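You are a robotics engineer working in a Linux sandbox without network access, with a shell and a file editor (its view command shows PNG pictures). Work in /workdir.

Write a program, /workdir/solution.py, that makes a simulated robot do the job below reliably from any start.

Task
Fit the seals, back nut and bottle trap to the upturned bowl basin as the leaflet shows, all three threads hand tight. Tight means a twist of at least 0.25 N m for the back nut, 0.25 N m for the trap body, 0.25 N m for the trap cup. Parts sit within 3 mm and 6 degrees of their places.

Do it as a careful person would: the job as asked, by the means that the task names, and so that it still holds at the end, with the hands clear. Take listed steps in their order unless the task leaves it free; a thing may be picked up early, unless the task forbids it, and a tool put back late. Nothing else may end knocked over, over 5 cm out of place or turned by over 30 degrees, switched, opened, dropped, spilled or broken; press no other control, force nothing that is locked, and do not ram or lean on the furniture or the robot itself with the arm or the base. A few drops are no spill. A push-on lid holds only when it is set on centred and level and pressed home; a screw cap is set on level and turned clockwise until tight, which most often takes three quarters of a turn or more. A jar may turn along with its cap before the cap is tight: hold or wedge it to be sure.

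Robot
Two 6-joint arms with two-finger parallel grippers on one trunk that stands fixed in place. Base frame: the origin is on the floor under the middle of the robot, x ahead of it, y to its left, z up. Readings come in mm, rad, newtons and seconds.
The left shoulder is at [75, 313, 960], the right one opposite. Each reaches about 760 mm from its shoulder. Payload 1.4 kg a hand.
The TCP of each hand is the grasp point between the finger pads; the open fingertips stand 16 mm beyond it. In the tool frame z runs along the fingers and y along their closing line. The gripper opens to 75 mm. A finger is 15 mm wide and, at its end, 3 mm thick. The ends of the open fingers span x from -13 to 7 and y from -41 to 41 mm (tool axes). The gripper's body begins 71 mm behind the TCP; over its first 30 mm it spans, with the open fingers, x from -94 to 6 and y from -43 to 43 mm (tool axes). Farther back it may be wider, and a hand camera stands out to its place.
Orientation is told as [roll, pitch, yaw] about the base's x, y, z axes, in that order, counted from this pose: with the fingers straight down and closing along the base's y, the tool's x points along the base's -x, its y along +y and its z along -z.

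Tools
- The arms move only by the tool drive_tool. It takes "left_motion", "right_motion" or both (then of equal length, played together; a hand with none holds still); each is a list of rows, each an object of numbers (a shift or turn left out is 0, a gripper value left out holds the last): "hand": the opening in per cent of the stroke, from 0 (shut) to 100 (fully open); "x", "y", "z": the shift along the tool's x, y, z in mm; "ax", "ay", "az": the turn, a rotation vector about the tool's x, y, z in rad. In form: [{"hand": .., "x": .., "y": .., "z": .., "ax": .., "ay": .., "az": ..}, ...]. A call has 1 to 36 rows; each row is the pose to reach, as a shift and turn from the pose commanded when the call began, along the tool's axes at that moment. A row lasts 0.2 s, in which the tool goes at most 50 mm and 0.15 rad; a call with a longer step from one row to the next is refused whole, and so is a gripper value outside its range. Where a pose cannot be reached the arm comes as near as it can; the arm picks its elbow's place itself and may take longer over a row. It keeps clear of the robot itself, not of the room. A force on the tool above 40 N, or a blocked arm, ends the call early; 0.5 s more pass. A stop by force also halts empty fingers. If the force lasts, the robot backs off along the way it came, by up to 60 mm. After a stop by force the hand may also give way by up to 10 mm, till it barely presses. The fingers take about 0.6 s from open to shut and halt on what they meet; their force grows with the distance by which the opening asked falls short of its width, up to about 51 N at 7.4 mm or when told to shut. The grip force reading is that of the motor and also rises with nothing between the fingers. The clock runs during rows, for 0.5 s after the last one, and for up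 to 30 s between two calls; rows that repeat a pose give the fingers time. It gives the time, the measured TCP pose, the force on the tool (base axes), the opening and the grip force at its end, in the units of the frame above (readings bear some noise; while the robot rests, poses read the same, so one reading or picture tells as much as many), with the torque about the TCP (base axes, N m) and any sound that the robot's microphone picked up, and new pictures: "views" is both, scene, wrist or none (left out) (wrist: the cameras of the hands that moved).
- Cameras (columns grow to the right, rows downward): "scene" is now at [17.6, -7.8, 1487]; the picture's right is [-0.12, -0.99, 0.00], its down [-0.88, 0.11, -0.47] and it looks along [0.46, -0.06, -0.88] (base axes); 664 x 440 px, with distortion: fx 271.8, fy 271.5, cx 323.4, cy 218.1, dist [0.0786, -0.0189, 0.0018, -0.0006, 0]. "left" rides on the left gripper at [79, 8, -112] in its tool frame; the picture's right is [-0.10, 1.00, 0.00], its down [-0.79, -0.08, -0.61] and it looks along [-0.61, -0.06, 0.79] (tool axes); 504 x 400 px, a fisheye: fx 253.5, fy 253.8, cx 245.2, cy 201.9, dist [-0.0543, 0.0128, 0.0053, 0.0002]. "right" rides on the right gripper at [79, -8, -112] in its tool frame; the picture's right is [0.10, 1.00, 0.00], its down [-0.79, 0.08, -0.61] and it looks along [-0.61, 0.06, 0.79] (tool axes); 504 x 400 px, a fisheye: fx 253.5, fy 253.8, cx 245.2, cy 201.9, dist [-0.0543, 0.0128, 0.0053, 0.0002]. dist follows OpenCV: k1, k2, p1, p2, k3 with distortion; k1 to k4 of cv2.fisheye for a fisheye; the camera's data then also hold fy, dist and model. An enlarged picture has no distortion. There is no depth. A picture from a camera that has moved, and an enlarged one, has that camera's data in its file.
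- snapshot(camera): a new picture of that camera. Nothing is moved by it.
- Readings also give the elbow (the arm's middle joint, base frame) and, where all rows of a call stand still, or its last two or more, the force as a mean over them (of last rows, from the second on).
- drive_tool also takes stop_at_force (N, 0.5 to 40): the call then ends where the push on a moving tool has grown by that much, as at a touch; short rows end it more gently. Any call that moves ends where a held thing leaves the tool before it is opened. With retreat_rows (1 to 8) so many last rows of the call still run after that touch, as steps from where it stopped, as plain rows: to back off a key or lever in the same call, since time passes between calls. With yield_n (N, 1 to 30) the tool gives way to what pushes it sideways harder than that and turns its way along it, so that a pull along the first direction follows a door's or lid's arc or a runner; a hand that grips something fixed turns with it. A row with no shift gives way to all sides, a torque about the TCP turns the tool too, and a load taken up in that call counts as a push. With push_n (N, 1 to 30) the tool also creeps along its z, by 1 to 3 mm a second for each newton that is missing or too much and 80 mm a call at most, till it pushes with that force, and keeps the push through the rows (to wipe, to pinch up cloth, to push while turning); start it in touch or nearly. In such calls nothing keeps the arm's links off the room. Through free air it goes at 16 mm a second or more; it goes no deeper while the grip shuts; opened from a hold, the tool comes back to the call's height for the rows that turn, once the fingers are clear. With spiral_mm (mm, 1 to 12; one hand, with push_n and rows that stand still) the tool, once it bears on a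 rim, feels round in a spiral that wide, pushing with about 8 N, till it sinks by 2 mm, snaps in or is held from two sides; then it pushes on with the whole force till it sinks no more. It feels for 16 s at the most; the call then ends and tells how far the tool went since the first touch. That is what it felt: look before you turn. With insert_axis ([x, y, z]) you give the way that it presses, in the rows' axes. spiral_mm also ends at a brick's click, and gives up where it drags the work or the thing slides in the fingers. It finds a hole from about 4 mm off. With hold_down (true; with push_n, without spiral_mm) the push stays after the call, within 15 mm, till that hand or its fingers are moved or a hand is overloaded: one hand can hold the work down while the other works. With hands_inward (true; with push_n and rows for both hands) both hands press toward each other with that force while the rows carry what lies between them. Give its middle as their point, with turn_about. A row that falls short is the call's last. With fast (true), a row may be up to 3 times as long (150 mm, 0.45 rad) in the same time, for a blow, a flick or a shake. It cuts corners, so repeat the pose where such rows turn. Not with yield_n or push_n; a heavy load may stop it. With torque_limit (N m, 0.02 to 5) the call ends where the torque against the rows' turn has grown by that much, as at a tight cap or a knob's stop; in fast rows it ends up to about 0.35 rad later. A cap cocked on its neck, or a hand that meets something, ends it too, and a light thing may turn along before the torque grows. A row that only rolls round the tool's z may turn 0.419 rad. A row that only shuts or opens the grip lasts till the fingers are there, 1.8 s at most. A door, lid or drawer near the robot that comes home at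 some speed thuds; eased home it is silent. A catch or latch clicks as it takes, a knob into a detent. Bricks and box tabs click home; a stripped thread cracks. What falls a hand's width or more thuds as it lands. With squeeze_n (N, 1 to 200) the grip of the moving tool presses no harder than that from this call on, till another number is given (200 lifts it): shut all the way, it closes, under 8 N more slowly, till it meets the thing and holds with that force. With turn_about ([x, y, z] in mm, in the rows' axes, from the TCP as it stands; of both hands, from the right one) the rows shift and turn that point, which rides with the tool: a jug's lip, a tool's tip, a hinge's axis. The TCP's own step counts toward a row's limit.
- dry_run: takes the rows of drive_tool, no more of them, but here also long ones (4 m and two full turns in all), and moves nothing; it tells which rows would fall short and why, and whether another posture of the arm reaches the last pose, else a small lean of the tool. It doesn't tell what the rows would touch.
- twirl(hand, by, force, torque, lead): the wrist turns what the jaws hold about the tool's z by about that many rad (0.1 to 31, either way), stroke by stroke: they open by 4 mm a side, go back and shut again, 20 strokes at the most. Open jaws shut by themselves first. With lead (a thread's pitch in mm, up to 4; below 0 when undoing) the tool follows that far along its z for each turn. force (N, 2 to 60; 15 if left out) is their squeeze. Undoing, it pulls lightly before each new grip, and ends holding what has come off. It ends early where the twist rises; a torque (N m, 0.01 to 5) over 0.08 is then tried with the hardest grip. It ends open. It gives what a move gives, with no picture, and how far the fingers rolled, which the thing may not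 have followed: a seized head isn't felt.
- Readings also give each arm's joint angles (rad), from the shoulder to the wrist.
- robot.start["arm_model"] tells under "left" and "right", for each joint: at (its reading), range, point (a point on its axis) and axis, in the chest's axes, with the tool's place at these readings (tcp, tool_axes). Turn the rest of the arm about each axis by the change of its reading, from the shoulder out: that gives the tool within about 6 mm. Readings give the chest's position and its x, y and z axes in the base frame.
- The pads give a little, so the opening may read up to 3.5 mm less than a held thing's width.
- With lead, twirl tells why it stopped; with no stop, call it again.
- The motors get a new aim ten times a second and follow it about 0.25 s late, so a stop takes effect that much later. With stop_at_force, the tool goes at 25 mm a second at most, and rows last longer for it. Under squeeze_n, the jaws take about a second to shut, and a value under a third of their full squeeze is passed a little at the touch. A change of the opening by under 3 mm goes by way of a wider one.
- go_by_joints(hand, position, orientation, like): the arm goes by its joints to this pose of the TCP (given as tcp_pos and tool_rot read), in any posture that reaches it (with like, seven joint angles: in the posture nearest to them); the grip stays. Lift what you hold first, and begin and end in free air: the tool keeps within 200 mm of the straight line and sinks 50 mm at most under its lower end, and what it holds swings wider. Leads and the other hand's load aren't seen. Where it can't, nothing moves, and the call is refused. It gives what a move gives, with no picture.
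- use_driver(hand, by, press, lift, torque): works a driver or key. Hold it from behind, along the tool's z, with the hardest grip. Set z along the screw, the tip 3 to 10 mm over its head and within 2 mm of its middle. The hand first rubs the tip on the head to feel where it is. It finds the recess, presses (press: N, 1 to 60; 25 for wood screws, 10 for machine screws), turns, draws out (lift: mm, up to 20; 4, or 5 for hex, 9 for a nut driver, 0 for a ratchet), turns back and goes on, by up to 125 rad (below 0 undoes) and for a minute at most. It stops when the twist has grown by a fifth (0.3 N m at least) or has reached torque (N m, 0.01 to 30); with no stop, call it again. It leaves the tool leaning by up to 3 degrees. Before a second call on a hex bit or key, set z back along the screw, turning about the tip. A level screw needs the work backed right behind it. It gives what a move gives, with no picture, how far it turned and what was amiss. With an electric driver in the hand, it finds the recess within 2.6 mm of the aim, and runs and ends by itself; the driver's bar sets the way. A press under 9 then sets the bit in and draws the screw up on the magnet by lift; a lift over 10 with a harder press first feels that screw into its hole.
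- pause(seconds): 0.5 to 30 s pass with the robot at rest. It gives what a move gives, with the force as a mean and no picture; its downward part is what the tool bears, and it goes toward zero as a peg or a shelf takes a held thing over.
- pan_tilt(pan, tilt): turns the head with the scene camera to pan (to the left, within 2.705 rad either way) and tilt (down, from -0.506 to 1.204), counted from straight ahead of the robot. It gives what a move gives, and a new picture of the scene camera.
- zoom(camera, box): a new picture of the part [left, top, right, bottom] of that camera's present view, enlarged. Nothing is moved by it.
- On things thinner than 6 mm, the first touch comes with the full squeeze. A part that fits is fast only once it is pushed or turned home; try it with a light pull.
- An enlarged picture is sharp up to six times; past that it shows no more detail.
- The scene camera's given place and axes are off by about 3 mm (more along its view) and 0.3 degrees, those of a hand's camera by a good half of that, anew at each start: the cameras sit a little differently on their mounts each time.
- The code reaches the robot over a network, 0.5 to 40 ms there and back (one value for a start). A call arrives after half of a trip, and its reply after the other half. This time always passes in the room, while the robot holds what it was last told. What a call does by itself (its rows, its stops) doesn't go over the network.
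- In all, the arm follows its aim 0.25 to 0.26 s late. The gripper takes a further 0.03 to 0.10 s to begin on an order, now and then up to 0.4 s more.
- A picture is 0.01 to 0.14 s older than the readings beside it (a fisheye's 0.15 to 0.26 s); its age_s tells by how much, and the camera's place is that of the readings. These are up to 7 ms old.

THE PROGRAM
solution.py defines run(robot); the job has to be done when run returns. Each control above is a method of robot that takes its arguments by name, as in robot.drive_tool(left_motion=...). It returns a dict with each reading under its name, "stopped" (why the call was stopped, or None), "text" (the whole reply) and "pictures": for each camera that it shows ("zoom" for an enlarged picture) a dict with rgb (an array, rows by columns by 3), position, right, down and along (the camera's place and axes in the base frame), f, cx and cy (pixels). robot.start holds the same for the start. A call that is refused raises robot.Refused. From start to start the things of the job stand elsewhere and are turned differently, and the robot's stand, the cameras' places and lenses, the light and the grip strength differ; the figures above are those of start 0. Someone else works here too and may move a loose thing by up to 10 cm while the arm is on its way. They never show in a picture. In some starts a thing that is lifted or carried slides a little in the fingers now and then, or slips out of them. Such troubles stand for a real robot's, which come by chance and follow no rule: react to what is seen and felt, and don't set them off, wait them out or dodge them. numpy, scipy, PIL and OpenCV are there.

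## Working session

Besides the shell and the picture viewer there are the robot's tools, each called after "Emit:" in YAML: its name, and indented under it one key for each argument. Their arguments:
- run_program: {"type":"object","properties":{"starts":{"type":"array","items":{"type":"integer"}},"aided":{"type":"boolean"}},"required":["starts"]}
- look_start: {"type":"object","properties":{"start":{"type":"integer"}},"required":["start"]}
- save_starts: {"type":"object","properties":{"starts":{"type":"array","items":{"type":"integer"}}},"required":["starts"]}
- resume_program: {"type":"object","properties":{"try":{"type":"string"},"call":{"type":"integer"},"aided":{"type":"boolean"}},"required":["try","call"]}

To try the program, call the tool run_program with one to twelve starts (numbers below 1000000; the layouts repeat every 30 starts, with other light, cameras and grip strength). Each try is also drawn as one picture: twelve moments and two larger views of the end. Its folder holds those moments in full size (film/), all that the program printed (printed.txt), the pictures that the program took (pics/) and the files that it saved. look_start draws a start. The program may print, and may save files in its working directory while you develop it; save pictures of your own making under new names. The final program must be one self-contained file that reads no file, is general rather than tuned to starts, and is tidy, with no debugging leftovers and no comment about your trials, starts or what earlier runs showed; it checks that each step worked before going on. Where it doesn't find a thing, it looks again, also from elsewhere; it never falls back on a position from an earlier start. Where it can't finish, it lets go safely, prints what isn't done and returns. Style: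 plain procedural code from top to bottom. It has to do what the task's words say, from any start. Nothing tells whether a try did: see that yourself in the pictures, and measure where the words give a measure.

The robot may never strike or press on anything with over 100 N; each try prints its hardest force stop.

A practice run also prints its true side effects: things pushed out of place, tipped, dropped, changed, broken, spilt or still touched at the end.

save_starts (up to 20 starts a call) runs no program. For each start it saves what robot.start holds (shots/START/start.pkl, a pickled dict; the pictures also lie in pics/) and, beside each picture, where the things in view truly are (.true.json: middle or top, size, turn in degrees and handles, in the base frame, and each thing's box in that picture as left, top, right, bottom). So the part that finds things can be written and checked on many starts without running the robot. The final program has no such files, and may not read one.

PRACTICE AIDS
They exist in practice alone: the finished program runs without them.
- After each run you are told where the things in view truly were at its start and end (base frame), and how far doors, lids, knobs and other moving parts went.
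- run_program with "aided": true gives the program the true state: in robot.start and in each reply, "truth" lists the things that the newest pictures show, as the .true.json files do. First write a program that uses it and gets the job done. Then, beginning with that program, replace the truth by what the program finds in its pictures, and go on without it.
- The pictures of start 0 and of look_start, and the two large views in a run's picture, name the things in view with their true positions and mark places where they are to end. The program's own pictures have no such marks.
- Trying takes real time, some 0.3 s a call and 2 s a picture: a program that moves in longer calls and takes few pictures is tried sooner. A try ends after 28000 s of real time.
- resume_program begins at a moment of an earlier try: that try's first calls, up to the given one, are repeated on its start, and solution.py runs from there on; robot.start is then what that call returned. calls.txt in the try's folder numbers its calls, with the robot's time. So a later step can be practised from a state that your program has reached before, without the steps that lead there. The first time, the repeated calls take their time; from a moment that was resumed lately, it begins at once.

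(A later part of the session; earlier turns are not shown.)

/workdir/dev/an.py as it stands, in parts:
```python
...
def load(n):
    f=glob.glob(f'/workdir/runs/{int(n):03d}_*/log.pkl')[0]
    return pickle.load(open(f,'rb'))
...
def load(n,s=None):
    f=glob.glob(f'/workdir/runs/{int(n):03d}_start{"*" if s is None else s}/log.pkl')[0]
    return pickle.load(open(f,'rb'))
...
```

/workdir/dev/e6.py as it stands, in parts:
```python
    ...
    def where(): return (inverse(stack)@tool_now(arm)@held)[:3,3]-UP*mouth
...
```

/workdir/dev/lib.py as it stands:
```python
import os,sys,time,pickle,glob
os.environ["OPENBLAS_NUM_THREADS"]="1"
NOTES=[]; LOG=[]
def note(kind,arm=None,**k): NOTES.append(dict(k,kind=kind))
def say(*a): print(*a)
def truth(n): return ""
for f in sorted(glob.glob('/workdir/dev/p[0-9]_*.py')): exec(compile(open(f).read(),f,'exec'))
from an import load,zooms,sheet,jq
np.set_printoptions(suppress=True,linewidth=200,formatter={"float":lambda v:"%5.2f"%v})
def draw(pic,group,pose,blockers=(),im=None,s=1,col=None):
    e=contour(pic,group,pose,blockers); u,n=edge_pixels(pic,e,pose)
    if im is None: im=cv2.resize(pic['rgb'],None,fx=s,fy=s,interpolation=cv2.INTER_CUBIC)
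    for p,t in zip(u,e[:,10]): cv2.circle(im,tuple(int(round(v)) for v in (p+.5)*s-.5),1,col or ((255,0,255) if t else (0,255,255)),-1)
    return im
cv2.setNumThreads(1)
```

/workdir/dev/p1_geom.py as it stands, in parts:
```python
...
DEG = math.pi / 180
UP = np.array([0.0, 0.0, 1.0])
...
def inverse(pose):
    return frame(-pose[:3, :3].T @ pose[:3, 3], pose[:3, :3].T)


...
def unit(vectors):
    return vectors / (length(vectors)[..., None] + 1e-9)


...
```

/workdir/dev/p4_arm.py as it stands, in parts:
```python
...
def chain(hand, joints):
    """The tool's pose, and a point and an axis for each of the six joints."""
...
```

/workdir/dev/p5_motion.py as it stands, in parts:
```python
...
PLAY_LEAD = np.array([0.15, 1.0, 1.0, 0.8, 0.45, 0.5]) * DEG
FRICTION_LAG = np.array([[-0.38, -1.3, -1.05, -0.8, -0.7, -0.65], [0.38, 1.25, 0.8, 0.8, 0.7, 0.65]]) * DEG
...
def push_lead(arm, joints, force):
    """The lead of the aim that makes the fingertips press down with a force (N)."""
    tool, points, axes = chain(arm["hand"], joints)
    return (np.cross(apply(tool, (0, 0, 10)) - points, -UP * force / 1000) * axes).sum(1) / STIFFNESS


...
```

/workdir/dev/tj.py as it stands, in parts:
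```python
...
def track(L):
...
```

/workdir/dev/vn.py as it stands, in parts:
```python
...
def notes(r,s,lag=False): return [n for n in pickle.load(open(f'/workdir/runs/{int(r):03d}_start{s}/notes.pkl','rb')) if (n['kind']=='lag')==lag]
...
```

```bash
cd /workdir/dev; cat > w1.py <<'E'
from tj import *
import collections
res=collections.defaultdict(list)
for s in (0,122,133,143):
    L=load(18,s); N=notes(18,s); T=track(L)
    # travels: long calls; residual (last moving aim - read) minus friction band
    for c,t in enumerate(T):
        if t is None or len(t['aims'])<12: continue
        w=L[c][2][t['h']+'_gripper_width']; nxt=[n for n in N if n['call']==c+1]
        if not nxt: continue
        held=[n for n in nxt if n['kind']=='held']; name=held[0]['name'] if held else 'none'
        A=t['aims']; d=np.diff(A,axis=0); way=np.array([np.sign(d[:-1,j][np.abs(d[:-1,j])>.002][-1]) if (np.abs(d[:-1,j])>.002).any() else 0 for j in range(6)])
        e=A[-2]-t['read']-np.where(way>0,FRICTION_LAG[1],FRICTION_LAG[0])
        u=push_lead({'hand':t['h']},t['read'],1.0)
        res[name].append(np.r_[-e[1:4]/u[1:4],np.degrees(e[1:4])])
for n,v in res.items(): print(n,len(v),np.median(v,0),np.std(v,0)[3:], np.array(v)[:,2] if n!='none' else '')
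print('lateral play')
for s in (0,122,133,143):
    L=load(18,s); N=[n for n in notes(18,s) if n['kind']=='stack']; T=track(L)
    for h in ('left','right'):
        X=[];Y=[]
        for a,b in zip(N,N[1:]):
            if a['hand']!=h or b['hand']!=h or np.abs(a['read']-b['read']).max()>.05 or a['call']==b['call'] or a['opening']>70: continue
            if any(len(t['aims'])>4 or 'left_motion' in L[c][1] and h=='right' for c,t in enumerate(T) if t and a['call']<c<b['call']): continue
            ta,tb=[[t for t in T[:n['call']] if t and t['h']==h][-1] for n in (a,b)]
            Pa,Pb=[inverse(n['seen'])@n['tool'] for n in (a,b)]
            tool,pts,ax=chain(h,a['read']); J=np.cross(ax,tool[:3,3]-pts)
            lat=unit(J[0]); true=(a['seen'][:3,:3]@(Pb[:3,3]-Pa[:3,3]))@lat
            dq=b['read']-a['read']; ds=np.clip((tb['aims'][-1]-tb['read'])/PLAY_LEAD,-1,1)-np.clip((ta['aims'][-1]-ta['read'])/PLAY_LEAD,-1,1)
            g=J@lat; Y.append(true-g@dq); X.append([g[0]*dq[0],g[4]*dq[4],-g[0]*ds[0]*DEG,-g[4]*ds[4]*DEG])
        if len(Y)>5:
            X=np.array(X);Y=np.array(Y); c=np.linalg.lstsq(X,Y,rcond=None)[0]
            print(s,h,len(Y),'raw %.2f model %.2f fit %.2f'%(Y.std(),(Y-X@[0,0,.14,.14]).std(),(Y-X@c).std()),c)
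E
python3 w1.py
```

```text
none 120 [-0.06  0.40  0.23  0.02 -0.09 -0.13] [ 0.33  0.49  0.45] 
thick seal 4 [-0.14  0.19  0.63  0.07 -0.04 -0.41] [ 0.29  0.17  0.22] [ 0.31  0.62  0.84  0.64]
slip washer 4 [ 0.19 -0.38  0.60 -0.08  0.11 -0.53] [ 0.18  0.24  0.20] [ 0.25  0.92  0.54  0.66]
back nut 3 [ 0.91  1.77  0.77 -0.39 -0.49 -0.62] [ 0.28  0.36  0.23] [ 0.53  1.16  0.77]
stepped washer 5 [-0.54  0.98  0.11  0.24 -0.24 -0.06] [ 0.27  0.56  0.55] [-0.24  0.11  1.33  0.69 -0.25]
trap body 5 [ 1.68 -0.45  2.44 -0.75  0.11 -1.36] [ 0.37  0.55  0.30] [ 3.48  2.73  2.01  0.77  2.44]
dip tube 6 [ 1.29 -0.51  0.65 -0.48  0.13 -0.42] [ 0.25  0.23  0.27] [ 0.57  0.73  0.86  0.19  0.81  0.24]
cup seal 6 [ 0.59  0.20  0.40 -0.21 -0.05 -0.22] [ 0.27  0.49  0.12] [ 0.61  0.49  0.15  0.14  0.30  0.66]
trap cup 3 [ 2.16  1.01  1.84 -0.86 -0.26 -1.09] [ 0.06  0.56  0.04] [ 1.84  0.96  1.98]
lateral play
0 left 12 raw 0.60 model 0.81 fit 0.31 [ 1.37  0.09 -0.30  0.14]
0 right 14 raw 0.80 model 1.40 fit 0.17 [-0.72  0.14  0.03  0.13]
122 right 17 raw 0.63 model 1.14 fit 0.27 [-1.54  0.04  0.14  0.09]
133 left 35 raw 0.76 model 1.25 fit 0.55 [-0.78  0.03  0.06  0.03]
133 right 11 raw 0.59 model 1.70 fit 0.32 [-0.56  0.02  0.04  0.12]
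143 right 15 raw 0.61 model 0.86 fit 0.27 [ 2.28  0.05 -0.59  0.08]
```

```bash
cd /workdir/dev; cat > w2.py <<'E'
from tj import *
D=[]
for s in (0,122,133,143):
    L=load(18,s); N=[n for n in notes(18,s) if n['kind']=='stack']; T=track(L)
    for h in ('left','right'):
        pairs=[]
        for a,b in zip(N,N[1:]):
            if a['hand']!=h or b['hand']!=h or np.abs(a['read']-b['read']).max()>.05 or a['call']==b['call'] or a['opening']>70: continue
            if any(len(t['aims'])>4 for c,t in enumerate(T) if t and a['call']<c<b['call']): continue
            Pa,Pb=[inverse(n['seen'])@n['tool'] for n in (a,b)]
            tool,pts,ax=chain(h,a['read']); J=np.cross(ax,tool[:3,3]-pts); B=np.array([unit(J[0]),np.cross(unit(J[0]),UP),UP])
            pairs.append((a['call'],b['call'],B@(a['seen'][:3,:3]@(Pb[:3,3]-Pa[:3,3])),B@J.T))
        if len(pairs)>5: D.append((s,h,T,pairs))
def ev(play,mode):
    out=[]
    for s,h,T,pairs in D:
        q={}; sl=np.zeros(6); last=None
        for c,t in enumerate(T):
            if t and t['h']==h:
                hy=np.clip(sl-(t['read']-t['before']),-play,play)
                to=-play*np.clip((t['aims'][-1]-t['read'])/PLAY_LEAD,-1,1)
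                sl=np.where(mode,hy,to); last=t['read']+sl
            q[c]=last
        out.append(np.array([tr-G@(q[b]-q[a]) for a,b,tr,G in pairs]))
    return [np.sqrt((o**2).mean(0)) for o in out]
def show(tag,play,mode):
    o=np.array(ev(np.array(play)*DEG,np.array(mode)>0)); print(tag,play,mode,'lat',o[:,0],'mean',o.mean(0))
show('now',[.14,0,0,.05,.14,.12],[0]*6)
for p in (.06,.1,.14,.2): show('h1',[p,0,0,.05,.14,.12],[1,0,0,0,0,0])
for p in (.08,.11,.14,.18): show('t5',[.14,0,0,.05,p,.12],[1,0,0,0,0,0]); show('h5',[.14,0,0,.05,p,.12],[1,0,0,0,1,1])
for p in (0,.05,.1): show('t4',[.14,0,0,p,.12,.12],[1,0,0,0,0,0]); show('h4',[.14,0,0,p,.12,.12],[1,0,0,1,0,0])
for p in (.03,.06): show('h23',[.14,p,p,.05,.12,.12],[1,1,1,0,0,0]); show('t23',[.14,p,p,.05,.12,.12],[1,0,0,0,0,0])
E
python3 w2.py
```

```text
now [0.14, 0, 0, 0.05, 0.14, 0.12] [0, 0, 0, 0, 0, 0] lat [ 0.83  1.41  1.16  1.28  1.74  0.86] mean [ 1.21  0.44  0.64]
h1 [0.06, 0, 0, 0.05, 0.14, 0.12] [1, 0, 0, 0, 0, 0] lat [ 0.44  0.39  0.39  0.79  0.36  0.48] mean [ 0.47  0.44  0.64]
h1 [0.1, 0, 0, 0.05, 0.14, 0.12] [1, 0, 0, 0, 0, 0] lat [ 0.27  0.30  0.37  0.68  0.39  0.48] mean [ 0.41  0.44  0.64]
h1 [0.14, 0, 0, 0.05, 0.14, 0.12] [1, 0, 0, 0, 0, 0] lat [ 0.30  0.37  0.40  0.68  0.39  0.48] mean [ 0.44  0.44  0.64]
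h1 [0.2, 0, 0, 0.05, 0.14, 0.12] [1, 0, 0, 0, 0, 0] lat [ 0.32  0.24  0.44  0.68  0.39  0.48] mean [ 0.43  0.44  0.64]
t5 [0.14, 0, 0, 0.05, 0.08, 0.12] [1, 0, 0, 0, 0, 0] lat [ 0.39  0.37  0.42  0.67  0.49  0.43] mean [ 0.46  0.44  0.64]
h5 [0.14, 0, 0, 0.05, 0.08, 0.12] [1, 0, 0, 0, 1, 1] lat [ 0.32  0.37  0.36  0.67  0.49  0.44] mean [ 0.44  0.44  0.64]
t5 [0.14, 0, 0, 0.05, 0.11, 0.12] [1, 0, 0, 0, 0, 0] lat [ 0.33  0.36  0.40  0.67  0.43  0.44] mean [ 0.44  0.44  0.64]
h5 [0.14, 0, 0, 0.05, 0.11, 0.12] [1, 0, 0, 0, 1, 1] lat [ 0.28  0.35  0.35  0.67  0.45  0.48] mean [ 0.43  0.44  0.64]
t5 [0.14, 0, 0, 0.05, 0.14, 0.12] [1, 0, 0, 0, 0, 0] lat [ 0.30  0.37  0.40  0.68  0.39  0.48] mean [ 0.44  0.44  0.64]
h5 [0.14, 0, 0, 0.05, 0.14, 0.12] [1, 0, 0, 0, 1, 1] lat [ 0.31  0.37  0.38  0.70  0.45  0.54] mean [ 0.46  0.44  0.64]
t5 [0.14, 0, 0, 0.05, 0.18, 0.12] [1, 0, 0, 0, 0, 0] lat [ 0.29  0.41  0.41  0.71  0.38  0.54] mean [ 0.46  0.44  0.64]
h5 [0.14, 0, 0, 0.05, 0.18, 0.12] [1, 0, 0, 0, 1, 1] lat [ 0.41  0.46  0.44  0.74  0.50  0.62] mean [ 0.53  0.44  0.64]
t4 [0.14, 0, 0, 0, 0.12, 0.12] [1, 0, 0, 0, 0, 0] lat [ 0.32  0.36  0.40  0.67  0.41  0.45] mean [ 0.44  0.44  0.63]
h4 [0.14, 0, 0, 0, 0.12, 0.12] [1, 0, 0, 1, 0, 0] lat [ 0.32  0.36  0.40  0.67  0.41  0.45] mean [ 0.44  0.44  0.63]
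t4 [0.14, 0, 0, 0.05, 0.12, 0.12] [1, 0, 0, 0, 0, 0] lat [ 0.32  0.36  0.40  0.67  0.41  0.45] mean [ 0.44  0.44  0.64]
h4 [0.14, 0, 0, 0.05, 0.12, 0.12] [1, 0, 0, 1, 0, 0] lat [ 0.32  0.36  0.40  0.68  0.41  0.45] mean [ 0.44  0.47  0.62]
t4 [0.14, 0, 0, 0.1, 0.12, 0.12] [1, 0, 0, 0, 0, 0] lat [ 0.32  0.36  0.40  0.67  0.41  0.45] mean [ 0.44  0.46  0.65]
h4 [0.14, 0, 0, 0.1, 0.12, 0.12] [1, 0, 0, 1, 0, 0] lat [ 0.32  0.36  0.40  0.68  0.41  0.45] mean [ 0.44  0.57  0.64]
h23 [0.14, 0.03, 0.03, 0.05, 0.12, 0.12] [1, 1, 1, 0, 0, 0] lat [ 0.32  0.36  0.40  0.67  0.41  0.45] mean [ 0.44  0.44  0.55]
t23 [0.14, 0.03, 0.03, 0.05, 0.12, 0.12] [1, 0, 0, 0, 0, 0] lat [ 0.32  0.36  0.40  0.67  0.41  0.45] mean [ 0.44  0.44  0.62]
h23 [0.14, 0.06, 0.06, 0.05, 0.12, 0.12] [1, 1, 1, 0, 0, 0] lat [ 0.32  0.36  0.40  0.67  0.41  0.45] mean [ 0.44  0.45  0.59]
t23 [0.14, 0.06, 0.06, 0.05, 0.12, 0.12] [1, 0, 0, 0, 0, 0] lat [ 0.32  0.36  0.40  0.67  0.41  0.45] mean [ 0.44  0.43  0.61]
```

```bash
cd /workdir/dev && ls -la && wc -l p[0-9]_*.py rec.py && cat build.sh rec.py && cat p1_geom.py p2_shapes.py
```

```text
total 548
drwxr-xr-x 2 agent agent   4096 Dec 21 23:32 .
drwxr-xr-x 8 agent agent   4096 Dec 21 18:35 ..
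-rw-r--r-- 1 agent agent   1084 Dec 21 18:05 an.py
-rw-r--r-- 1 agent agent   1539 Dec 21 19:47 b1.py
-rw-r--r-- 1 agent agent    612 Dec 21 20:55 b2.py
-rw-r--r-- 1 agent agent   2092 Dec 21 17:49 base0.py
-rw-r--r-- 1 agent agent   1342 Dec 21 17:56 base1.py
-rwxr-xr-x 1 agent agent    176 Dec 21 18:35 build.sh
-rw-r--r-- 1 agent agent   7849 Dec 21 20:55 bundle.py
-rw-r--r-- 1 agent agent    816 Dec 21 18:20 cal1.py
-rw-r--r-- 1 agent agent   2361 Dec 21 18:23 cal2.py
-rw-r--r-- 1 agent agent   2818 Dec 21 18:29 cal3.py
-rw-r--r-- 1 agent agent 102321 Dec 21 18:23 cal_0.pkl
-rw-r--r-- 1 agent agent 102321 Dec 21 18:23 cal_18.pkl
-rw-r--r-- 1 agent agent   5091 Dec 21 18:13 dims.py
-rw-r--r-- 1 agent agent    747 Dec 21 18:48 e1.py
-rw-r--r-- 1 agent agent    996 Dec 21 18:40 e2.py
-rw-r--r-- 1 agent agent   1545 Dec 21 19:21 e3.py
-rw-r--r-- 1 agent agent    809 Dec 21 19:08 e4.py
-rw-r--r-- 1 agent agent   1209 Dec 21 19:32 e5.py
-rw-r--r-- 1 agent agent   1615 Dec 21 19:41 e6.py
-rw-r--r-- 1 agent agent   3538 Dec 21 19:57 e7.py
-rw-r--r-- 1 agent agent    674 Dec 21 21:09 e8.py
-rw-r--r-- 1 agent agent   1244 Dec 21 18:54 ex.py
-rw-r--r-- 1 agent agent    874 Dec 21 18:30 k1.py
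-rw-r--r-- 1 agent agent    631 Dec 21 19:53 k2.py
-rw-r--r-- 1 agent agent   1783 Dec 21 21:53 k3.py
-rw-r--r-- 1 agent agent    660 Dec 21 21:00 k4.py
-rw-r--r-- 1 agent agent   1651 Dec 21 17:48 kin.py
-rw-r--r-- 1 agent agent    861 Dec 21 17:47 kin0.py
-rw-r--r-- 1 agent agent    801 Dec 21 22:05 lib.py
-rw-r--r-- 1 agent agent   4849 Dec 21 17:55 meas.py
-rw-r--r-- 1 agent agent    797 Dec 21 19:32 mkstate.py
-rw-r--r-- 1 agent agent   6767 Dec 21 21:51 old7.txt
-rw-r--r-- 1 agent agent  10758 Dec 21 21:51 old8.txt
-rw-r--r-- 1 agent agent   2021 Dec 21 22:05 p1_geom.py
-rw-r--r-- 1 agent agent   6001 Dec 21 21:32 p2_shapes.py
-rw-r--r-- 1 agent agent  12846 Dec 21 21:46 p3_vision.py
-rw-r--r-- 1 agent agent   2707 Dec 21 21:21 p4_arm.py
-rw-r--r-- 1 agent agent   9811 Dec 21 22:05 p5_motion.py
-rw-r--r-- 1 agent agent   9677 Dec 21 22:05 p6_survey.py
-rw-r--r-- 1 agent agent   9192 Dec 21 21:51 p7_plan.py
-rw-r--r-- 1 agent agent  23896 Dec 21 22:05 p8_job.py
-rw-r--r-- 1 agent agent    220 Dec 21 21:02 q1.py
-rw-r--r-- 1 agent agent   1677 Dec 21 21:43 q2.py
-rw-r--r-- 1 agent agent    353 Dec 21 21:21 q3.py
-rw-r--r-- 1 agent agent    518 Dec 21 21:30 q4.py
-rw-r--r-- 1 agent agent    486 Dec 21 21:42 q5.py
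-rw-r--r-- 1 agent agent   1191 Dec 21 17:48 reach.py
-rw-r--r-- 1 agent agent   2010 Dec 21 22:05 rec.py
-rw-r--r-- 1 agent agent    356 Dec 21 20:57 s1.py
-rw-r--r-- 1 agent agent   8637 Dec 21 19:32 st.py
-rw-r--r-- 1 agent agent   3918 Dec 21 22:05 stub.py
-rw-r--r-- 1 agent agent    442 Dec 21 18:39 t1.py
-rw-r--r-- 1 agent agent    966 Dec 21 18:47 t2.py
-rw-r--r-- 1 agent agent    902 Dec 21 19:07 t3.py
-rw-r--r-- 1 agent agent   1250 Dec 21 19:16 t4.py
-rw-r--r-- 1 agent agent    738 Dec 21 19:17 t5.py
-rw-r--r-- 1 agent agent    534 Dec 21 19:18 t6.py
-rw-r--r-- 1 agent agent   1678 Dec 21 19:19 t7.py
-rw-r--r-- 1 agent agent   1110 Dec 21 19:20 t8.py
-rw-r--r-- 1 agent agent   1536 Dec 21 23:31 tj.py
-rw-r--r-- 1 agent agent   1508 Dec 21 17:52 vis0.py
-rw-r--r-- 1 agent agent   1237 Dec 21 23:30 vn.py
-rw-r--r-- 1 agent agent   2222 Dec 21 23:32 w1.py
-rw-r--r-- 1 agent agent   1879 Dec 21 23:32 w2.py
   80 p1_geom.py
   96 p2_shapes.py
  234 p3_vision.py
   50 p4_arm.py
  200 p5_motion.py
  195 p6_survey.py
  165 p7_plan.py
  463 p8_job.py
   40 rec.py
 1523 total
#!/bin/bash
# build.sh exp.py : parts + recorder + experiment
cd /workdir/dev; cat p[0-9]_*.py rec.py "$@" > ../solution.py; python3 -m py_compile ../solution.py && echo built

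import pickle, time, os
np.set_printoptions(suppress=True,linewidth=250,formatter={"float":lambda v:"%.2f"%v})
LOG=[]; TRUTH={}; NOTES=[]; SAID=[]; CLOCK=[0.0]
def light(r):
    return {k:v for k,v in r.items() if k!='pictures'}
class Rec:
    def __init__(s,robot):
        s.r=robot; s.start=robot.start; s.Refused=robot.Refused; LOG.append(('start',{},robot.start,None)); s.see(robot.start)
    def see(s,r):
        for t in r.get('truth',[]): TRUTH[t['name']]=dict(t,call=len(LOG))
        CLOCK[0]=r.get('t',CLOCK[0])
    def __getattr__(s,n):
        f=getattr(s.r,n)
        def g(**k):
            r=f(**k); s.see(r); LOG.append((n,k,light(r) if k.get('camera') in('left','right') else r,dict(tag=None))); return r
        return g
def truth(n):
    if n is None:
        t=TRUTH.get('bowl basin'); return t and (t['centre'][:2],t['yaw'])
    t=TRUTH.get(n); return t and f"T{t['centre'][:2]} z{t['foot_top_z'][0]-725:.0f} yaw{t['yaw']:.0f} tilt{t['tilt']}"+('' if t['call']>=len(LOG)-1 else ' old')
def note(kind,arm=None,**k):
    if kind=='start': return
    if arm: k.update(tool=tool_now(arm),hand=arm['hand'],opening=arm['opening'],read=arm['read'],terms=arm['terms'],mount=arm['mount'])
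    NOTES.append(dict(k,kind=kind,call=len(LOG)-1))
def say(*a):
    SAID.append(f"{CLOCK[0]:.0f}s c{len(LOG)-1} n{len(NOTES)-1} "+' '.join('%.2f'%x if isinstance(x,(float,np.floating)) else str(x) for x in a))
def dump():
    open('trace.txt','w').write('\n'.join(SAID)+f'\ncpu {time.process_time():.0f}\n')
    pickle.dump(LOG,open('log.pkl','wb')); pickle.dump(NOTES,open('notes.pkl','wb'))
job=run
def run(robot):
    try: job(Rec(robot))
    finally: dump()
cv2.setNumThreads(1)
import ctypes
    for _n in ('scipy_openblas_set_num_threads64_','scipy_openblas_set_num_threads','openblas_set_num_threads','openblas_set_num_threads64_'):
        try: getattr(ctypes.CDLL(_l),_n)(1)
        except Exception: pass
"""Fit the seals, back nut and bottle trap to the waste of an upturned basin.

Lengths are in mm and angles in rad. A pose is a 4x4 matrix; the origin of a part is the
middle of its underside as it is fitted, and its z runs up its axis.
"""
import contextlib
import math

import cv2
import numpy as np
from scipy.spatial.transform import Rotation

DEG = math.pi / 180
UP = np.array([0.0, 0.0, 1.0])


# ---------------------------------------------------------------- poses

def turn(x=0.0, y=0.0, z=0.0):
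    return cv2.Rodrigues(np.array([x, y, z], float))[0]


def turn_vector(rotation):
    return cv2.Rodrigues(rotation)[0].ravel()


def frame(position=(0, 0, 0), rotation=np.eye(3)):
    pose = np.eye(4)
    pose[:3, :3], pose[:3, 3] = rotation, position
    return pose


def inverse(pose):
    return frame(-pose[:3, :3].T @ pose[:3, 3], pose[:3, :3].T)


def apply(pose, points):
    return np.asarray(points, float) @ pose[:3, :3].T + pose[:3, 3]


def nudged(pose, step):
    """The pose shifted by step[:3] and turned about its own origin by step[3:], in base axes."""
    return frame(pose[:3, 3] + step[:3], turn(*step[3:]) @ pose[:3, :3])


def raised(pose, height):
    return frame((0, 0, height)) @ pose


def spun(pose, point, angle):
    """The pose turned about the vertical through a point."""
    return frame(point, turn(z=angle)) @ frame(-point) @ pose


def gap(start, end):
    """The step that nudges start to end."""
    return np.concatenate([end[:3, 3] - start[:3, 3], turn_vector(end[:3, :3] @ start[:3, :3].T)])


def length(vectors):
    return np.sqrt(np.einsum("...i,...i", vectors, vectors))


def unit(vectors):
    return vectors / (length(vectors)[..., None] + 1e-9)


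def lean(pose):
    return math.acos(min(1.0, max(-1.0, pose[2, 2])))


def heading(pose):
    """The bearing of a pose about the vertical, taken from its y axis."""
    return math.atan2(-pose[0, 1], pose[1, 1])


def wrapped(angle, period=2 * math.pi):
    return (angle + period / 2) % period - period / 2


# ---------------------------------------------------------------- shapes

# Mixes of log red, green and blue that are higher on a part than on whatever lies behind it.
TINTS = {"plain": (0, 0, 0), "black": (-0.3, -0.3, -0.3), "blue": (-1, 0, 1), "red": (1, -1, 0),
         "green": (-1, 1, 0), "brass": (0.5, 0.5, -1), "white": (0.6, -0.2, 0.3)}

# A finger from root to tip: tool z, tool x of its sloping back, thickness.
FINGER = np.array([(-62, -60, 27), (-10, -23, 7), (5, -13, 4.4), (16, -4, 2.6)], float)
# A finger's outline as the hand camera sees it: up its outer edge, over the tip, down its back.
FINGER_OUTLINE = np.array([(7, 12.9, -25), (7, 8.65, -15), (7, 7.05, -10), (7, 2.7, 14.3), (7, 2.3, 15), (7, 1.0, 15),
                           (-6.5, 0, 13), (-13.6, 0, 5), (-20.8, 0, -5), (-29.8, 0, -20)])


def lathe(tint, outline, flats=0.0):
    """A turned shape from its half section, listed anticlockwise.

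    Each corner is (radius, height, weight of its circle, weight of the flank that follows);
    a circle of negative weight lies on a rounded face and shows only as an outline.
    With flats, the outside is cut to a hexagon of that half width.
    """
    outline = np.array(outline, float)
    corners = outline[:, :2]
    runs = np.roll(corners, -1, 0) - corners
    normals = unit(runs[:, ::-1] * [1, -1])
    creases, flanks = [np.zeros((0, 13))], [np.zeros((0, 5))]
    for index, (r, z, circle, flank) in enumerate(outline):
        if circle:
            angles = np.linspace(0, 2 * math.pi, int(min(r, 45) * 3), endpoint=False)
            out = np.c_[np.cos(angles), np.sin(angles), 0 * angles]
            faces = [out * normal[0] + UP * normal[1] for normal in normals[[index - 1, index]]]
            creases.append(np.c_[out * r + UP * z, np.cross(UP, out), faces[0], faces[1], 0 * angles + circle])
        if flank:
            count = max(1, round(length(runs[index]) / 2))
            spots = corners[index] + runs[index] * (np.arange(count)[:, None] + 0.5) / count
            flanks.append(np.c_[spots, np.tile([*normals[index], flank], (count, 1))])
    height = corners[:, 1].max()
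    for angle in np.arange(6 if flats else 0) * 60 * DEG:
        out, along = turn(z=angle)[:, 0], turn(z=angle)[:, 1]
        for share in np.linspace(-0.5, 0.5, 13):
            for z, face in ((0, -UP), (height, UP)):
                creases.append([np.r_[(out + along * share) * flats + UP * z, along, out, face, 1]])
        for z in np.linspace(0, height, 7)[1:-1]:
            corner = (out + along * 0.566) * flats + UP * z
            creases.append([np.r_[corner, UP, out, turn(z=angle + 60 * DEG)[:, 0], 1]])
    section = np.zeros((int(height * 5) + 6, int(corners[:, 0].max() * 5) + 4), np.uint8)
    cv2.fillPoly(section, [np.round(corners * 5 + [0, 2]).astype(np.int32)], 1)
    section = cv2.erode(section, np.ones((5, 5), np.uint8)) > 0
    creases = np.vstack(creases)
    return {"tint": tint, "flats": flats, "height": height, "radius": corners[:, 0].max(), "section": section,
            "creases": np.split(creases[:, :12], 4, axis=1) + [creases[:, 12]], "flanks": np.vstack(flanks)}


def finger_pair(opening):
    """The outlines of both fingers as a shape that can be located."""
    creases = []
    for side in (-1, 1):
        corners = (FINGER_OUTLINE + [-0.7, opening / 2, 0.2]) * [1, side, 1]
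        for index, (start, end) in enumerate(zip(corners, corners[1:])):
            faces = [1, 0, 0, 0, side * (index < 4), 0.3] if index < 5 else [0, -side, 0, -1, 0, 0.5]
            count = 0 if index == 5 else 12 if index == 4 else int(length(end - start))
            creases += [np.r_[point, unit(end - start), faces, 1] for point in np.linspace(start, end, count)]
    creases = np.array(creases)
    return {"tint": "black", "flats": 0.0, "section": np.zeros((1, 1), bool), "flanks": np.zeros((0, 5)),
            "creases": np.split(creases[:, :12], 4, axis=1) + [creases[:, 12]]}


def ring(tint, inner, outer, height):
    return lathe(tint, [(inner, 0, 1, 0), (outer, 0, 1, 1), (outer, height, 1, 0), (inner, height, 1, 0)])


DOME = np.array([(118.0, 0.0), (114.9, 7.6), (112.9, 15.1), (111.1, 22.4), (108.7, 29.5), (104.9, 36.1),
                 (99.9, 42.0), (94.3, 47.2), (88.3, 51.8), (82.1, 55.8), (75.8, 59.2), (69.2, 61.9),
                 (62.6, 64.0), (56.0, 65.3), (49.3, 65.8), (42.6, 65.6)])
BOSS_TOP, TAIL_TOP = 74.0, 114.0
BASIN = [
    (lathe("white", [(0, 0, 0, 0)] + [(r, z, -1, 0.4) for r, z in DOME] + [(0, 64, 0, 0)]), frame()),
    (lathe("plain", [(0, 0, 0, 0), (45.0, 0, 0.5, 0), (43.15, 6.3, 0.5, 0), (0, 6.3, 0, 0)]), frame(UP * 67.7)),
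    (lathe("brass", [(16.25, 0, 0, 0), (20.78, 0, 1, 1), (20.78, 37.9, 0.5, 0), (19.6, 40, 1, 0),
                     (17.2, 40, 0, 0), (16.25, 39, 1, 0)]), frame(UP * BOSS_TOP))]

SHAPES = {
    "thick seal": lathe("black", [(21.3, 0.2, 1, 0), (28.5, 0.2, 1, 1), (28.5, 8.9, 0.5, 0), (22.3, 8.9, -1, 0),
                                  (21.3, 7.9, 0.5, 0)]),
    "slip washer": ring("blue", 22.05, 28.5, 4.0),
    "back nut": lathe("brass", [(21.55, 0, 1, 0), (29.4, 0, 0, 0), (29.4, 11.5, 0, 0), (21.55, 11.5, 1, 0)], 25.5),
    "stepped washer": lathe("red", [(12.05, 0, 1, 0), (14.9, 0, 1, 1), (14.9, 6.9, 0, 0), (20.5, 6.9, 1, 1),
                                    (20.5, 10.9, 1, 0), (12.05, 10.9, 1, 0)]),
    "trap body": lathe("plain", [(21, 0, 0, 0), (27.5, 0, 1, 1), (27.5, 48.9, 1, 0), (22.9, 49.4, 0, 1),
                                 (22.9, 64.5, -1, 0), (21.65, 65.7, 1, 0), (16.7, 65.7, 1, 0), (15.2, 64.2, 1, 0),
                                 (15.2, 20, 0, 0), (21, 20, 0, 0)]),
    "dip tube": ring("plain", 12.2, 14.5, 61.9),
    "cup seal": ring("green", 24.1, 27.5, 3.9),
    "trap cup": lathe("plain", [(24, 0, 0, 0), (28.7, 0, 1, 1), (28.5, 47.5, 0, 0), (28.3, 48.8, -1, 0),
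                                (27.1, 51, -1, 0), (24.9, 52.3, -1, 0), (0, 52.5, 0, 0), (0, 50, 0, 0),
                                (24, 50, 0, 0)])}
```

```bash
cd /workdir/dev && cat p3_vision.py p4_arm.py
```

```text
# ---------------------------------------------------------------- seeing a known shape

def camera_pose(picture):
    axes = np.array([picture["right"], picture["down"], picture["along"]], float).T
    return frame(picture["position"], turn(*turn_vector(axes)))


def project(picture, points):
    """Pixels of points; the small distortion of a wide picture is left out."""
    local = apply(inverse(camera_pose(picture)), points)
    across = length(local[..., :2])[..., None] + 1e-9
    if picture.get("model") == "fisheye":
        spread = np.arctan2(across, local[..., 2:]) / across
    else:
        spread = 1 / np.maximum(local[..., 2:], 1.0)
    return local[..., :2] * spread * picture["f"] + [picture["cx"], picture["cy"]]


def in_solid(shape, local):
    """Whether points, given in a shape's own axes, lie in its material."""
    if "opening" in shape:
        x, y, z = local[..., 0], abs(local[..., 1]) - shape["opening"] / 2, local[..., 2]
        back = np.interp(z, FINGER[:, 0], FINGER[:, 1])
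        thick = np.interp(z, FINGER[:, 0], FINGER[:, 2])
        finger = (z < 18) & (x < 9.5) & (x > back - 3) & (y > -2) & (y < thick + 2.5)
        return finger | ((z < -58) & (x < 8) & (y < 30))
    section = shape["section"]
    row = np.clip((local[..., 2] * 5 + 2).astype(int), 0, section.shape[0] - 1)
    column = np.minimum((np.hypot(local[..., 0], local[..., 1]) * 5).astype(int), section.shape[1] - 1)
    inside = section[row, column]
    if shape["flats"]:
        for angle in (0, 60 * DEG, 120 * DEG):
            reach = abs(local[..., 0] * math.cos(angle) + local[..., 1] * math.sin(angle))
            inside = inside & (reach < shape["flats"] - 0.3)
    return inside


def blocked(things, points, directions):
    """Whether the ray from each point runs into one of the things (pairs of shape and pose)."""
    steps = np.r_[np.arange(0.8, 30, 1.2), np.arange(30, 130, 3.0)]
    rays = np.float32(points[:, None] + directions[:, None] * steps[:, None])
    hit = np.zeros(len(points), bool)
    for shape, pose in things if len(points) else ():
        hit |= in_solid(shape, cv2.transform(rays, inverse(pose)[:3])).any(1)
    return hit


def shape_edges(shape, eye):
    """Points on the edges of a shape seen from eye: place, tangent, outward side, weight.

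    The outward side is zero on a crease, where both faces are turned to the eye.
    """
    points, tangents, first, second, weights = shape["creases"]
    sight = eye - points
    first_seen, second_seen = (first * sight).sum(1) > 0, (second * sight).sum(1) > 0
    outward = (first + second) * (first_seen != second_seen)[:, None]
    seen = np.where(weights > 0, first_seen | second_seen, first_seen != second_seen)
    rows = [np.c_[points, tangents, outward, abs(weights)][seen]]
    r, z, normal_r, normal_z, weight = shape["flanks"].T
    cosine = (r * normal_r - normal_z * (eye[2] - z)) / (normal_r * math.hypot(eye[0], eye[1]) + 1e-9)
    for side in (-1, 1):
        angle = math.atan2(eye[1], eye[0]) + side * np.arccos(np.clip(cosine, -1, 1))
        points = np.c_[r * np.cos(angle), r * np.sin(angle), z]
        normals = np.c_[normal_r * np.cos(angle), normal_r * np.sin(angle), normal_z]
        rows.append(np.c_[points, unit(np.cross(normals, eye - points)), normals, weight][abs(cosine) < 1])
    return np.vstack(rows)


def contour(picture, group, pose, blockers=()):
    """The visible edges of a rigid group (pairs of shape and placing), in the group's axes.

    Where a coloured shape stands against another colour, its edge carries that tint.
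    """
    eye = np.array(picture["position"], float)
    things = [(shape, pose @ placing) for shape, placing in group] + list(blockers)
    height, width = picture["rgb"].shape[:2]
    rows = []
    for shape, placing in group:
        place = pose @ placing
        edges = shape_edges(shape, apply(inverse(place), eye))
        points = apply(place, edges[:, :3])
        pixels = project(picture, points)
        keep = ((pixels > 4) & (pixels < [width - 5, height - 5])).all(1)
        keep[keep] = ~blocked(things, points[keep], unit(eye - points[keep]))
        edges, points = edges[keep], points[keep]
        alike = [thing for thing in things if thing[0]["tint"] == shape["tint"]]
        tinted = edges[:, 6:9].any(1) & ~blocked(alike, points, unit(points - eye))
        weights = edges[:, 9] * np.where(tinted | (shape["tint"] == "plain"), 1.0, 0.4)
        tint = np.where(tinted, list(TINTS).index(shape["tint"]), 0)
        axes = placing[:3, :3].T
        rows.append(np.c_[apply(placing, edges[:, :3]), edges[:, 3:6] @ axes, edges[:, 6:9] @ axes, weights, tint])
    return np.vstack(rows)


def edge_pixels(picture, edges, pose):
    """Pixels of the edges and their normals in the picture, pointing out of the shape."""
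    points = apply(pose, edges[:, :3])
    tangents, outward = edges[:, 3:6] @ pose[:3, :3].T, edges[:, 6:9] @ pose[:3, :3].T
    across = unit(np.cross(tangents, points - picture["position"]))
    across *= np.where((across * outward).sum(1) < 0, -1, 1)[:, None]
    pixels, ahead, aside = project(picture, np.array([points, points + 0.1 * tangents, points + 0.1 * across]))
    normals = unit((ahead - pixels)[:, ::-1] * [1, -1])
    return pixels, normals * np.where((normals * (aside - pixels)).sum(1) < 0, -1, 1)[:, None]


def edge_fields(rgb, blur, tints):
    """For each tint, a field whose product with an edge's key is near 1 on such an edge."""
    colour = np.log(cv2.GaussianBlur(rgb.astype(np.float32), (0, 0), blur) + 15)
    slopes = [cv2.Sobel(colour, -1, 1, 0, scale=blur / 3.2), cv2.Sobel(colour, -1, 0, 1, scale=blur / 3.2)]
    fields = np.zeros((len(TINTS),) + rgb.shape[:2] + (2,), np.float32)
    for index, mix in enumerate(TINTS.values()):
        if index in tints and index:
            gx, gy = (slope @ np.float32(mix) for slope in slopes)
            fields[index] = np.dstack([gx, gy]) / -np.sqrt(gx * gx + gy * gy + 0.07 ** 2)[..., None]
        elif index in tints:
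            gx, gy = (cv2.transform(slope, 2.5 * np.eye(3) - 0.5) for slope in slopes)
            xx, yy, xy = (product @ np.full(3, 1 / 3, np.float32) for product in (gx * gx, gy * gy, gx * gy))
            fields[0] = np.dstack([xx - yy, 2 * xy]) / (xx + yy + 0.05 ** 2)[..., None]
    return fields


def edge_keys(edges, normals):
    x, y = normals[..., 0], normals[..., 1]
    doubled = np.stack([x * x - y * y, 2 * x * y], -1)
    return np.where(edges[:, 10:] > 0, normals, doubled) * edges[:, 9:10] / edges[:, 9].sum()


def search(picture, edges, pose, spread, slant, spin, depths=True):
    """The likeliest poses on a grid of shifts, distances, leans and spins around a guess."""
    camera = camera_pose(picture)
    middle = apply(pose, edges[:, :3].mean(0))
    sight = middle - camera[:3, 3]
    per_mm = picture["f"] / (sight @ camera[:3, 2])
    shrink = min(1.0, 1.25 / per_mm)
    small = cv2.resize(picture["rgb"], None, fx=shrink, fy=shrink, interpolation=cv2.INTER_AREA)
    reach = int(spread * per_mm * shrink) + 1
    edges = edges[::len(edges) // 160 + 1]
    fields = edge_fields(small, 1.0, set(edges[:, 10]))
    fields = np.pad(fields, ((0, 0), (reach, reach), (reach, reach), (0, 0)))
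    windows = np.lib.stride_tricks.sliding_window_view(fields, (2 * reach + 1,) * 2, axis=(1, 2))
    shifts = np.arange(-reach, reach + 1)
    remoteness = (shifts[:, None] ** 2 + shifts ** 2) / reach ** 2
    count = round(spread / (0.03 * length(sight))) * depths
    leans = [(0, 0)]
    if slant > 1.5 * DEG:
        for size in np.linspace(0, slant, int(slant / (4 * DEG)) + 2)[1:]:
            around = np.linspace(0, 2 * math.pi, 7 + 6 * int(size / (5 * DEG)))[:-1]
            leans += [(size * math.cos(a), size * math.sin(a)) for a in around]
    found = []
    for depth in np.linspace(-spread, spread, 2 * count + 1) if count else [0]:
        for lean_x, lean_y in leans:
            for angle in np.arange(-(spin // (7.5 * DEG)), spin // (7.5 * DEG) + 1) * 7.5 * DEG:
                rotation = turn(lean_x, lean_y) @ pose[:3, :3] @ turn(z=angle)
                trial = frame(middle + depth * unit(sight) - rotation @ edges[:, :3].mean(0), rotation)
                pixels, normals = edge_pixels(picture, edges, trial)
                u, v = np.clip((pixels + 0.5) * shrink, 0, np.array(small.shape[1::-1]) - 1).astype(int).T
                keys = edge_keys(edges, normals).astype(np.float32)
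                scores = np.tensordot(keys, windows[edges[:, 10].astype(int), v, u], 2) - 0.03 * remoteness
                row, column = np.unravel_index(scores.argmax(), scores.shape)
                scale = (1 + depth / length(sight)) / (per_mm * shrink)
                trial[:3, 3] += camera[:3, :2] @ [shifts[column], shifts[row]] * scale
                found.append((scores.max(), trial))
    found.sort(key=lambda entry: -entry[0])
    best = []
    for _, trial in found:
        if len(best) < 5 and all(length(gap(trial, other) * [1, 1, 1, 50, 50, 50]) > 4.5 for other in best):
            best.append(trial)
    return best


def measure_edges(smooth, edges, pixels, normals, window):
    """How far along its normal each edge lies in the picture, and how clear it is (0 to 1)."""
    offsets = np.arange(-window - 1.5, window + 1.6, 0.5)
    along = normals[:, ::-1] * [1, -1]
    profile = 0
    for aside in (-1.5, 0, 1.5):
        spots = ((pixels + aside * along)[:, None] + normals[:, None] * offsets[:, None]).astype(np.float32)
        profile = profile + cv2.remap(smooth, spots, None, cv2.INTER_CUBIC, borderMode=cv2.BORDER_REPLICATE) / 3
    profile = np.maximum(profile, 0) + 15
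    change = (profile[:, 4:] - profile[:, :-4]) / profile.mean((1, 2))[:, None, None]
    offsets = offsets[2:-2]
    strength = length(cv2.transform(change, 2 * np.eye(3) - 1 / 3))
    mixes = np.array(list(TINTS.values()), float)[edges[:, 10].astype(int)]
    fall = np.einsum("noc,nc->no", np.log(profile[:, :-4] / profile[:, 4:]), mixes)
    clarity = np.where(edges[:, 10:] > 0, np.clip(fall / (abs(fall) + 0.05), 0, 1), strength / (strength + 0.05))
    peak = (strength[:, 1:-1] >= strength[:, :-2]) & (strength[:, 1:-1] > strength[:, 2:])
    merit = peak * (clarity ** 2)[:, 1:-1] * np.exp(-0.7 * (offsets[1:-1] / window) ** 2)
    rows, best = np.arange(len(edges)), merit.argmax(1) + 1
    before, top, after = strength[rows, best - 1], strength[rows, best], strength[rows, best + 1]
    fine = np.clip(0.25 * (after - before) / (2 * top - before - after + 1e-9), -0.25, 0.25)
    return offsets[best] + fine, clarity[rows, best] * (merit.max(1) > 0)


def refine(picture, group, pose, guess, doubt, blockers):
    """Pull a pose onto the picture's edges; doubt is how far each of its six terms may leave guess."""
    smooth = cv2.GaussianBlur(picture["rgb"].astype(np.float32), (0, 0), 0.8)
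    per_mm = picture["f"] / length(pose[:3, 3] - picture["position"])
    deltas = np.diag([0.1, 0.1, 0.1, 0.002, 0.002, 0.002])
    for stage, window in enumerate((2.5, 1.8, 1.3, 1.0, 0.8, 0.6, 0.5, 0.4)):
        window = max(1.5, window * per_mm)
        if stage in (0, 4):
            edges = contour(picture, group, pose, blockers)
        if len(edges) < 25:
            return pose, 0.0, np.zeros((6, 6))
        pixels, normals = edge_pixels(picture, edges, pose)
        offsets, clarity = measure_edges(smooth, edges, pixels, normals, window)
        moved = project(picture, np.array([apply(nudged(pose, delta), edges[:, :3]) for delta in deltas]))
        slopes = ((moved - pixels) * normals).sum(2).T / deltas.diagonal()
        step = np.zeros(6)
        for _ in range(4):
            misses = offsets - slopes @ step
            weights = edges[:, 9] * clarity / (1 + (misses / (0.3 * window)) ** 2)
            firmness = slopes.T @ (slopes * weights[:, None]) / 4
            pull = slopes.T @ (weights * offsets) / 4 + gap(pose, guess) / doubt ** 2
            step = np.linalg.solve(firmness + np.diag(doubt ** -2), pull)
        pose = nudged(pose, step)
    hits = np.minimum(1, clarity / 0.6) / (1 + (misses / max(0.8, 0.25 * per_mm)) ** 4)
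    return pose, np.average(hits, weights=edges[:, 9]), firmness


def locate(picture, group, guess, spread, slant, blockers=(), spin=0.0):
    """Find a group within spread (mm), slant and spin (rad) of a guess.

    Gives its pose, the share of its edges that the picture bears out, and the firmness
    (inverse covariance) of the pose.
    """
    edges = contour(picture, group, guess, blockers)
    if len(edges) < 25:
        return guess, 0.0, np.zeros((6, 6))
    doubt = np.array([spread, spread, spread, slant, slant, max(spin, 0.02)])
    trials = search(picture, edges, guess, spread, slant, spin)
    return max((refine(picture, group, trial, guess, doubt, blockers) for trial in trials), key=lambda fit: fit[1])


# ---------------------------------------------------------------- the arms

ARM_FOOT = {"left": np.array([60.0, 300.0, 960.0]), "right": np.array([60.0, -300.0, 960.0])}
SHOULDER, UPPER_ARM, FOREARM, WRIST, HAND = 20.0, 264.0, np.array([245.0, 0, 60]), 74.0, np.array([44.0, 0, 166.3])
JOINT_LOW = np.array([-2.58, -1.53, 0.03, -1.53, 0.03, -2.05])
JOINT_HIGH = np.array([2.58, 2.05, 3.05, 1.53, 3.10, 2.05])
FINGERS_DOWN = np.diag([-1.0, 1.0, -1.0])
LINK_MASS = np.array([0.0, 1.2, 0.9, 0.45, 0.35, 0.75])
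MEAN_TORQUES = np.array([0.0, 9.5, 4.7, 0.5, 0.0, 0.0])


def chain(hand, joints):
    """The tool's pose, and a point and an axis for each of the six joints."""
    a = turn(z=joints[0])
    b = a @ turn(y=joints[1])
    c = b @ turn(y=joints[2] - math.pi / 2)
    d = c @ turn(y=joints[3] - math.pi / 2)
    tool = d @ turn(x=math.pi / 2 - joints[4]) @ turn(z=-joints[5]) @ FINGERS_DOWN
    points = np.cumsum([ARM_FOOT[hand], a[:, 0] * SHOULDER, b[:, 2] * UPPER_ARM, c @ FOREARM,
                        -d[:, 2] * WRIST, np.zeros(3)], 0)
    axes = np.array([UP, a[:, 1], a[:, 1], a[:, 1], -d[:, 0], tool[:, 2]])
    return frame(points[5] + tool @ HAND, tool), points, axes


def joints_for(hand, pose):
    """Joint angles for a tool pose, and the room (mm) left to the arm's reach and joint limits."""
    wrist = apply(pose, -HAND) - ARM_FOOT[hand]
    base = math.atan2(wrist[1], wrist[0])
    rest = turn(z=-base) @ pose[:3, :3] @ FINGERS_DOWN
    pitch = math.atan2(rest[0, 2], rest[2, 2])
    out = math.hypot(wrist[0], wrist[1]) + WRIST * math.sin(pitch) - SHOULDER
    up = wrist[2] + WRIST * math.cos(pitch)
    lower = length(FOREARM)
    room = UPPER_ARM + lower - math.hypot(out, up)
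    span = min(max(math.hypot(out, up), 20), UPPER_ARM + lower - 0.01)
    shoulder = math.atan2(out, up) - math.acos((UPPER_ARM ** 2 + span ** 2 - lower ** 2) / (2 * UPPER_ARM * span))
    elbow = (math.pi + math.atan2(FOREARM[2], FOREARM[0])
             - math.acos((UPPER_ARM ** 2 + lower ** 2 - span ** 2) / (2 * UPPER_ARM * lower)))
    joints = np.array([base, shoulder, elbow, pitch - shoulder - elbow + math.pi,
                       math.acos(min(1.0, max(-1.0, -rest[1, 2]))), -math.atan2(rest[1, 0], rest[1, 1])])
    return joints, min(room, 100 * min((joints - JOINT_LOW).min(), (JOINT_HIGH - joints).min()))


def weight_torques(tool, points, axes):
    """The torque (N m) that the links' weight puts on each joint."""
    middles = np.vstack([(points[:5] + points[1:]) / 2, apply(tool, (-38, 0, -95))])
    levers = np.triu(np.ones((6, 6)))[:, :, None] * (middles - points[:, None])
    return (np.cross(np.einsum("jkc,k->jc", levers, LINK_MASS), -UP * 0.00981) * axes).sum(1)
```

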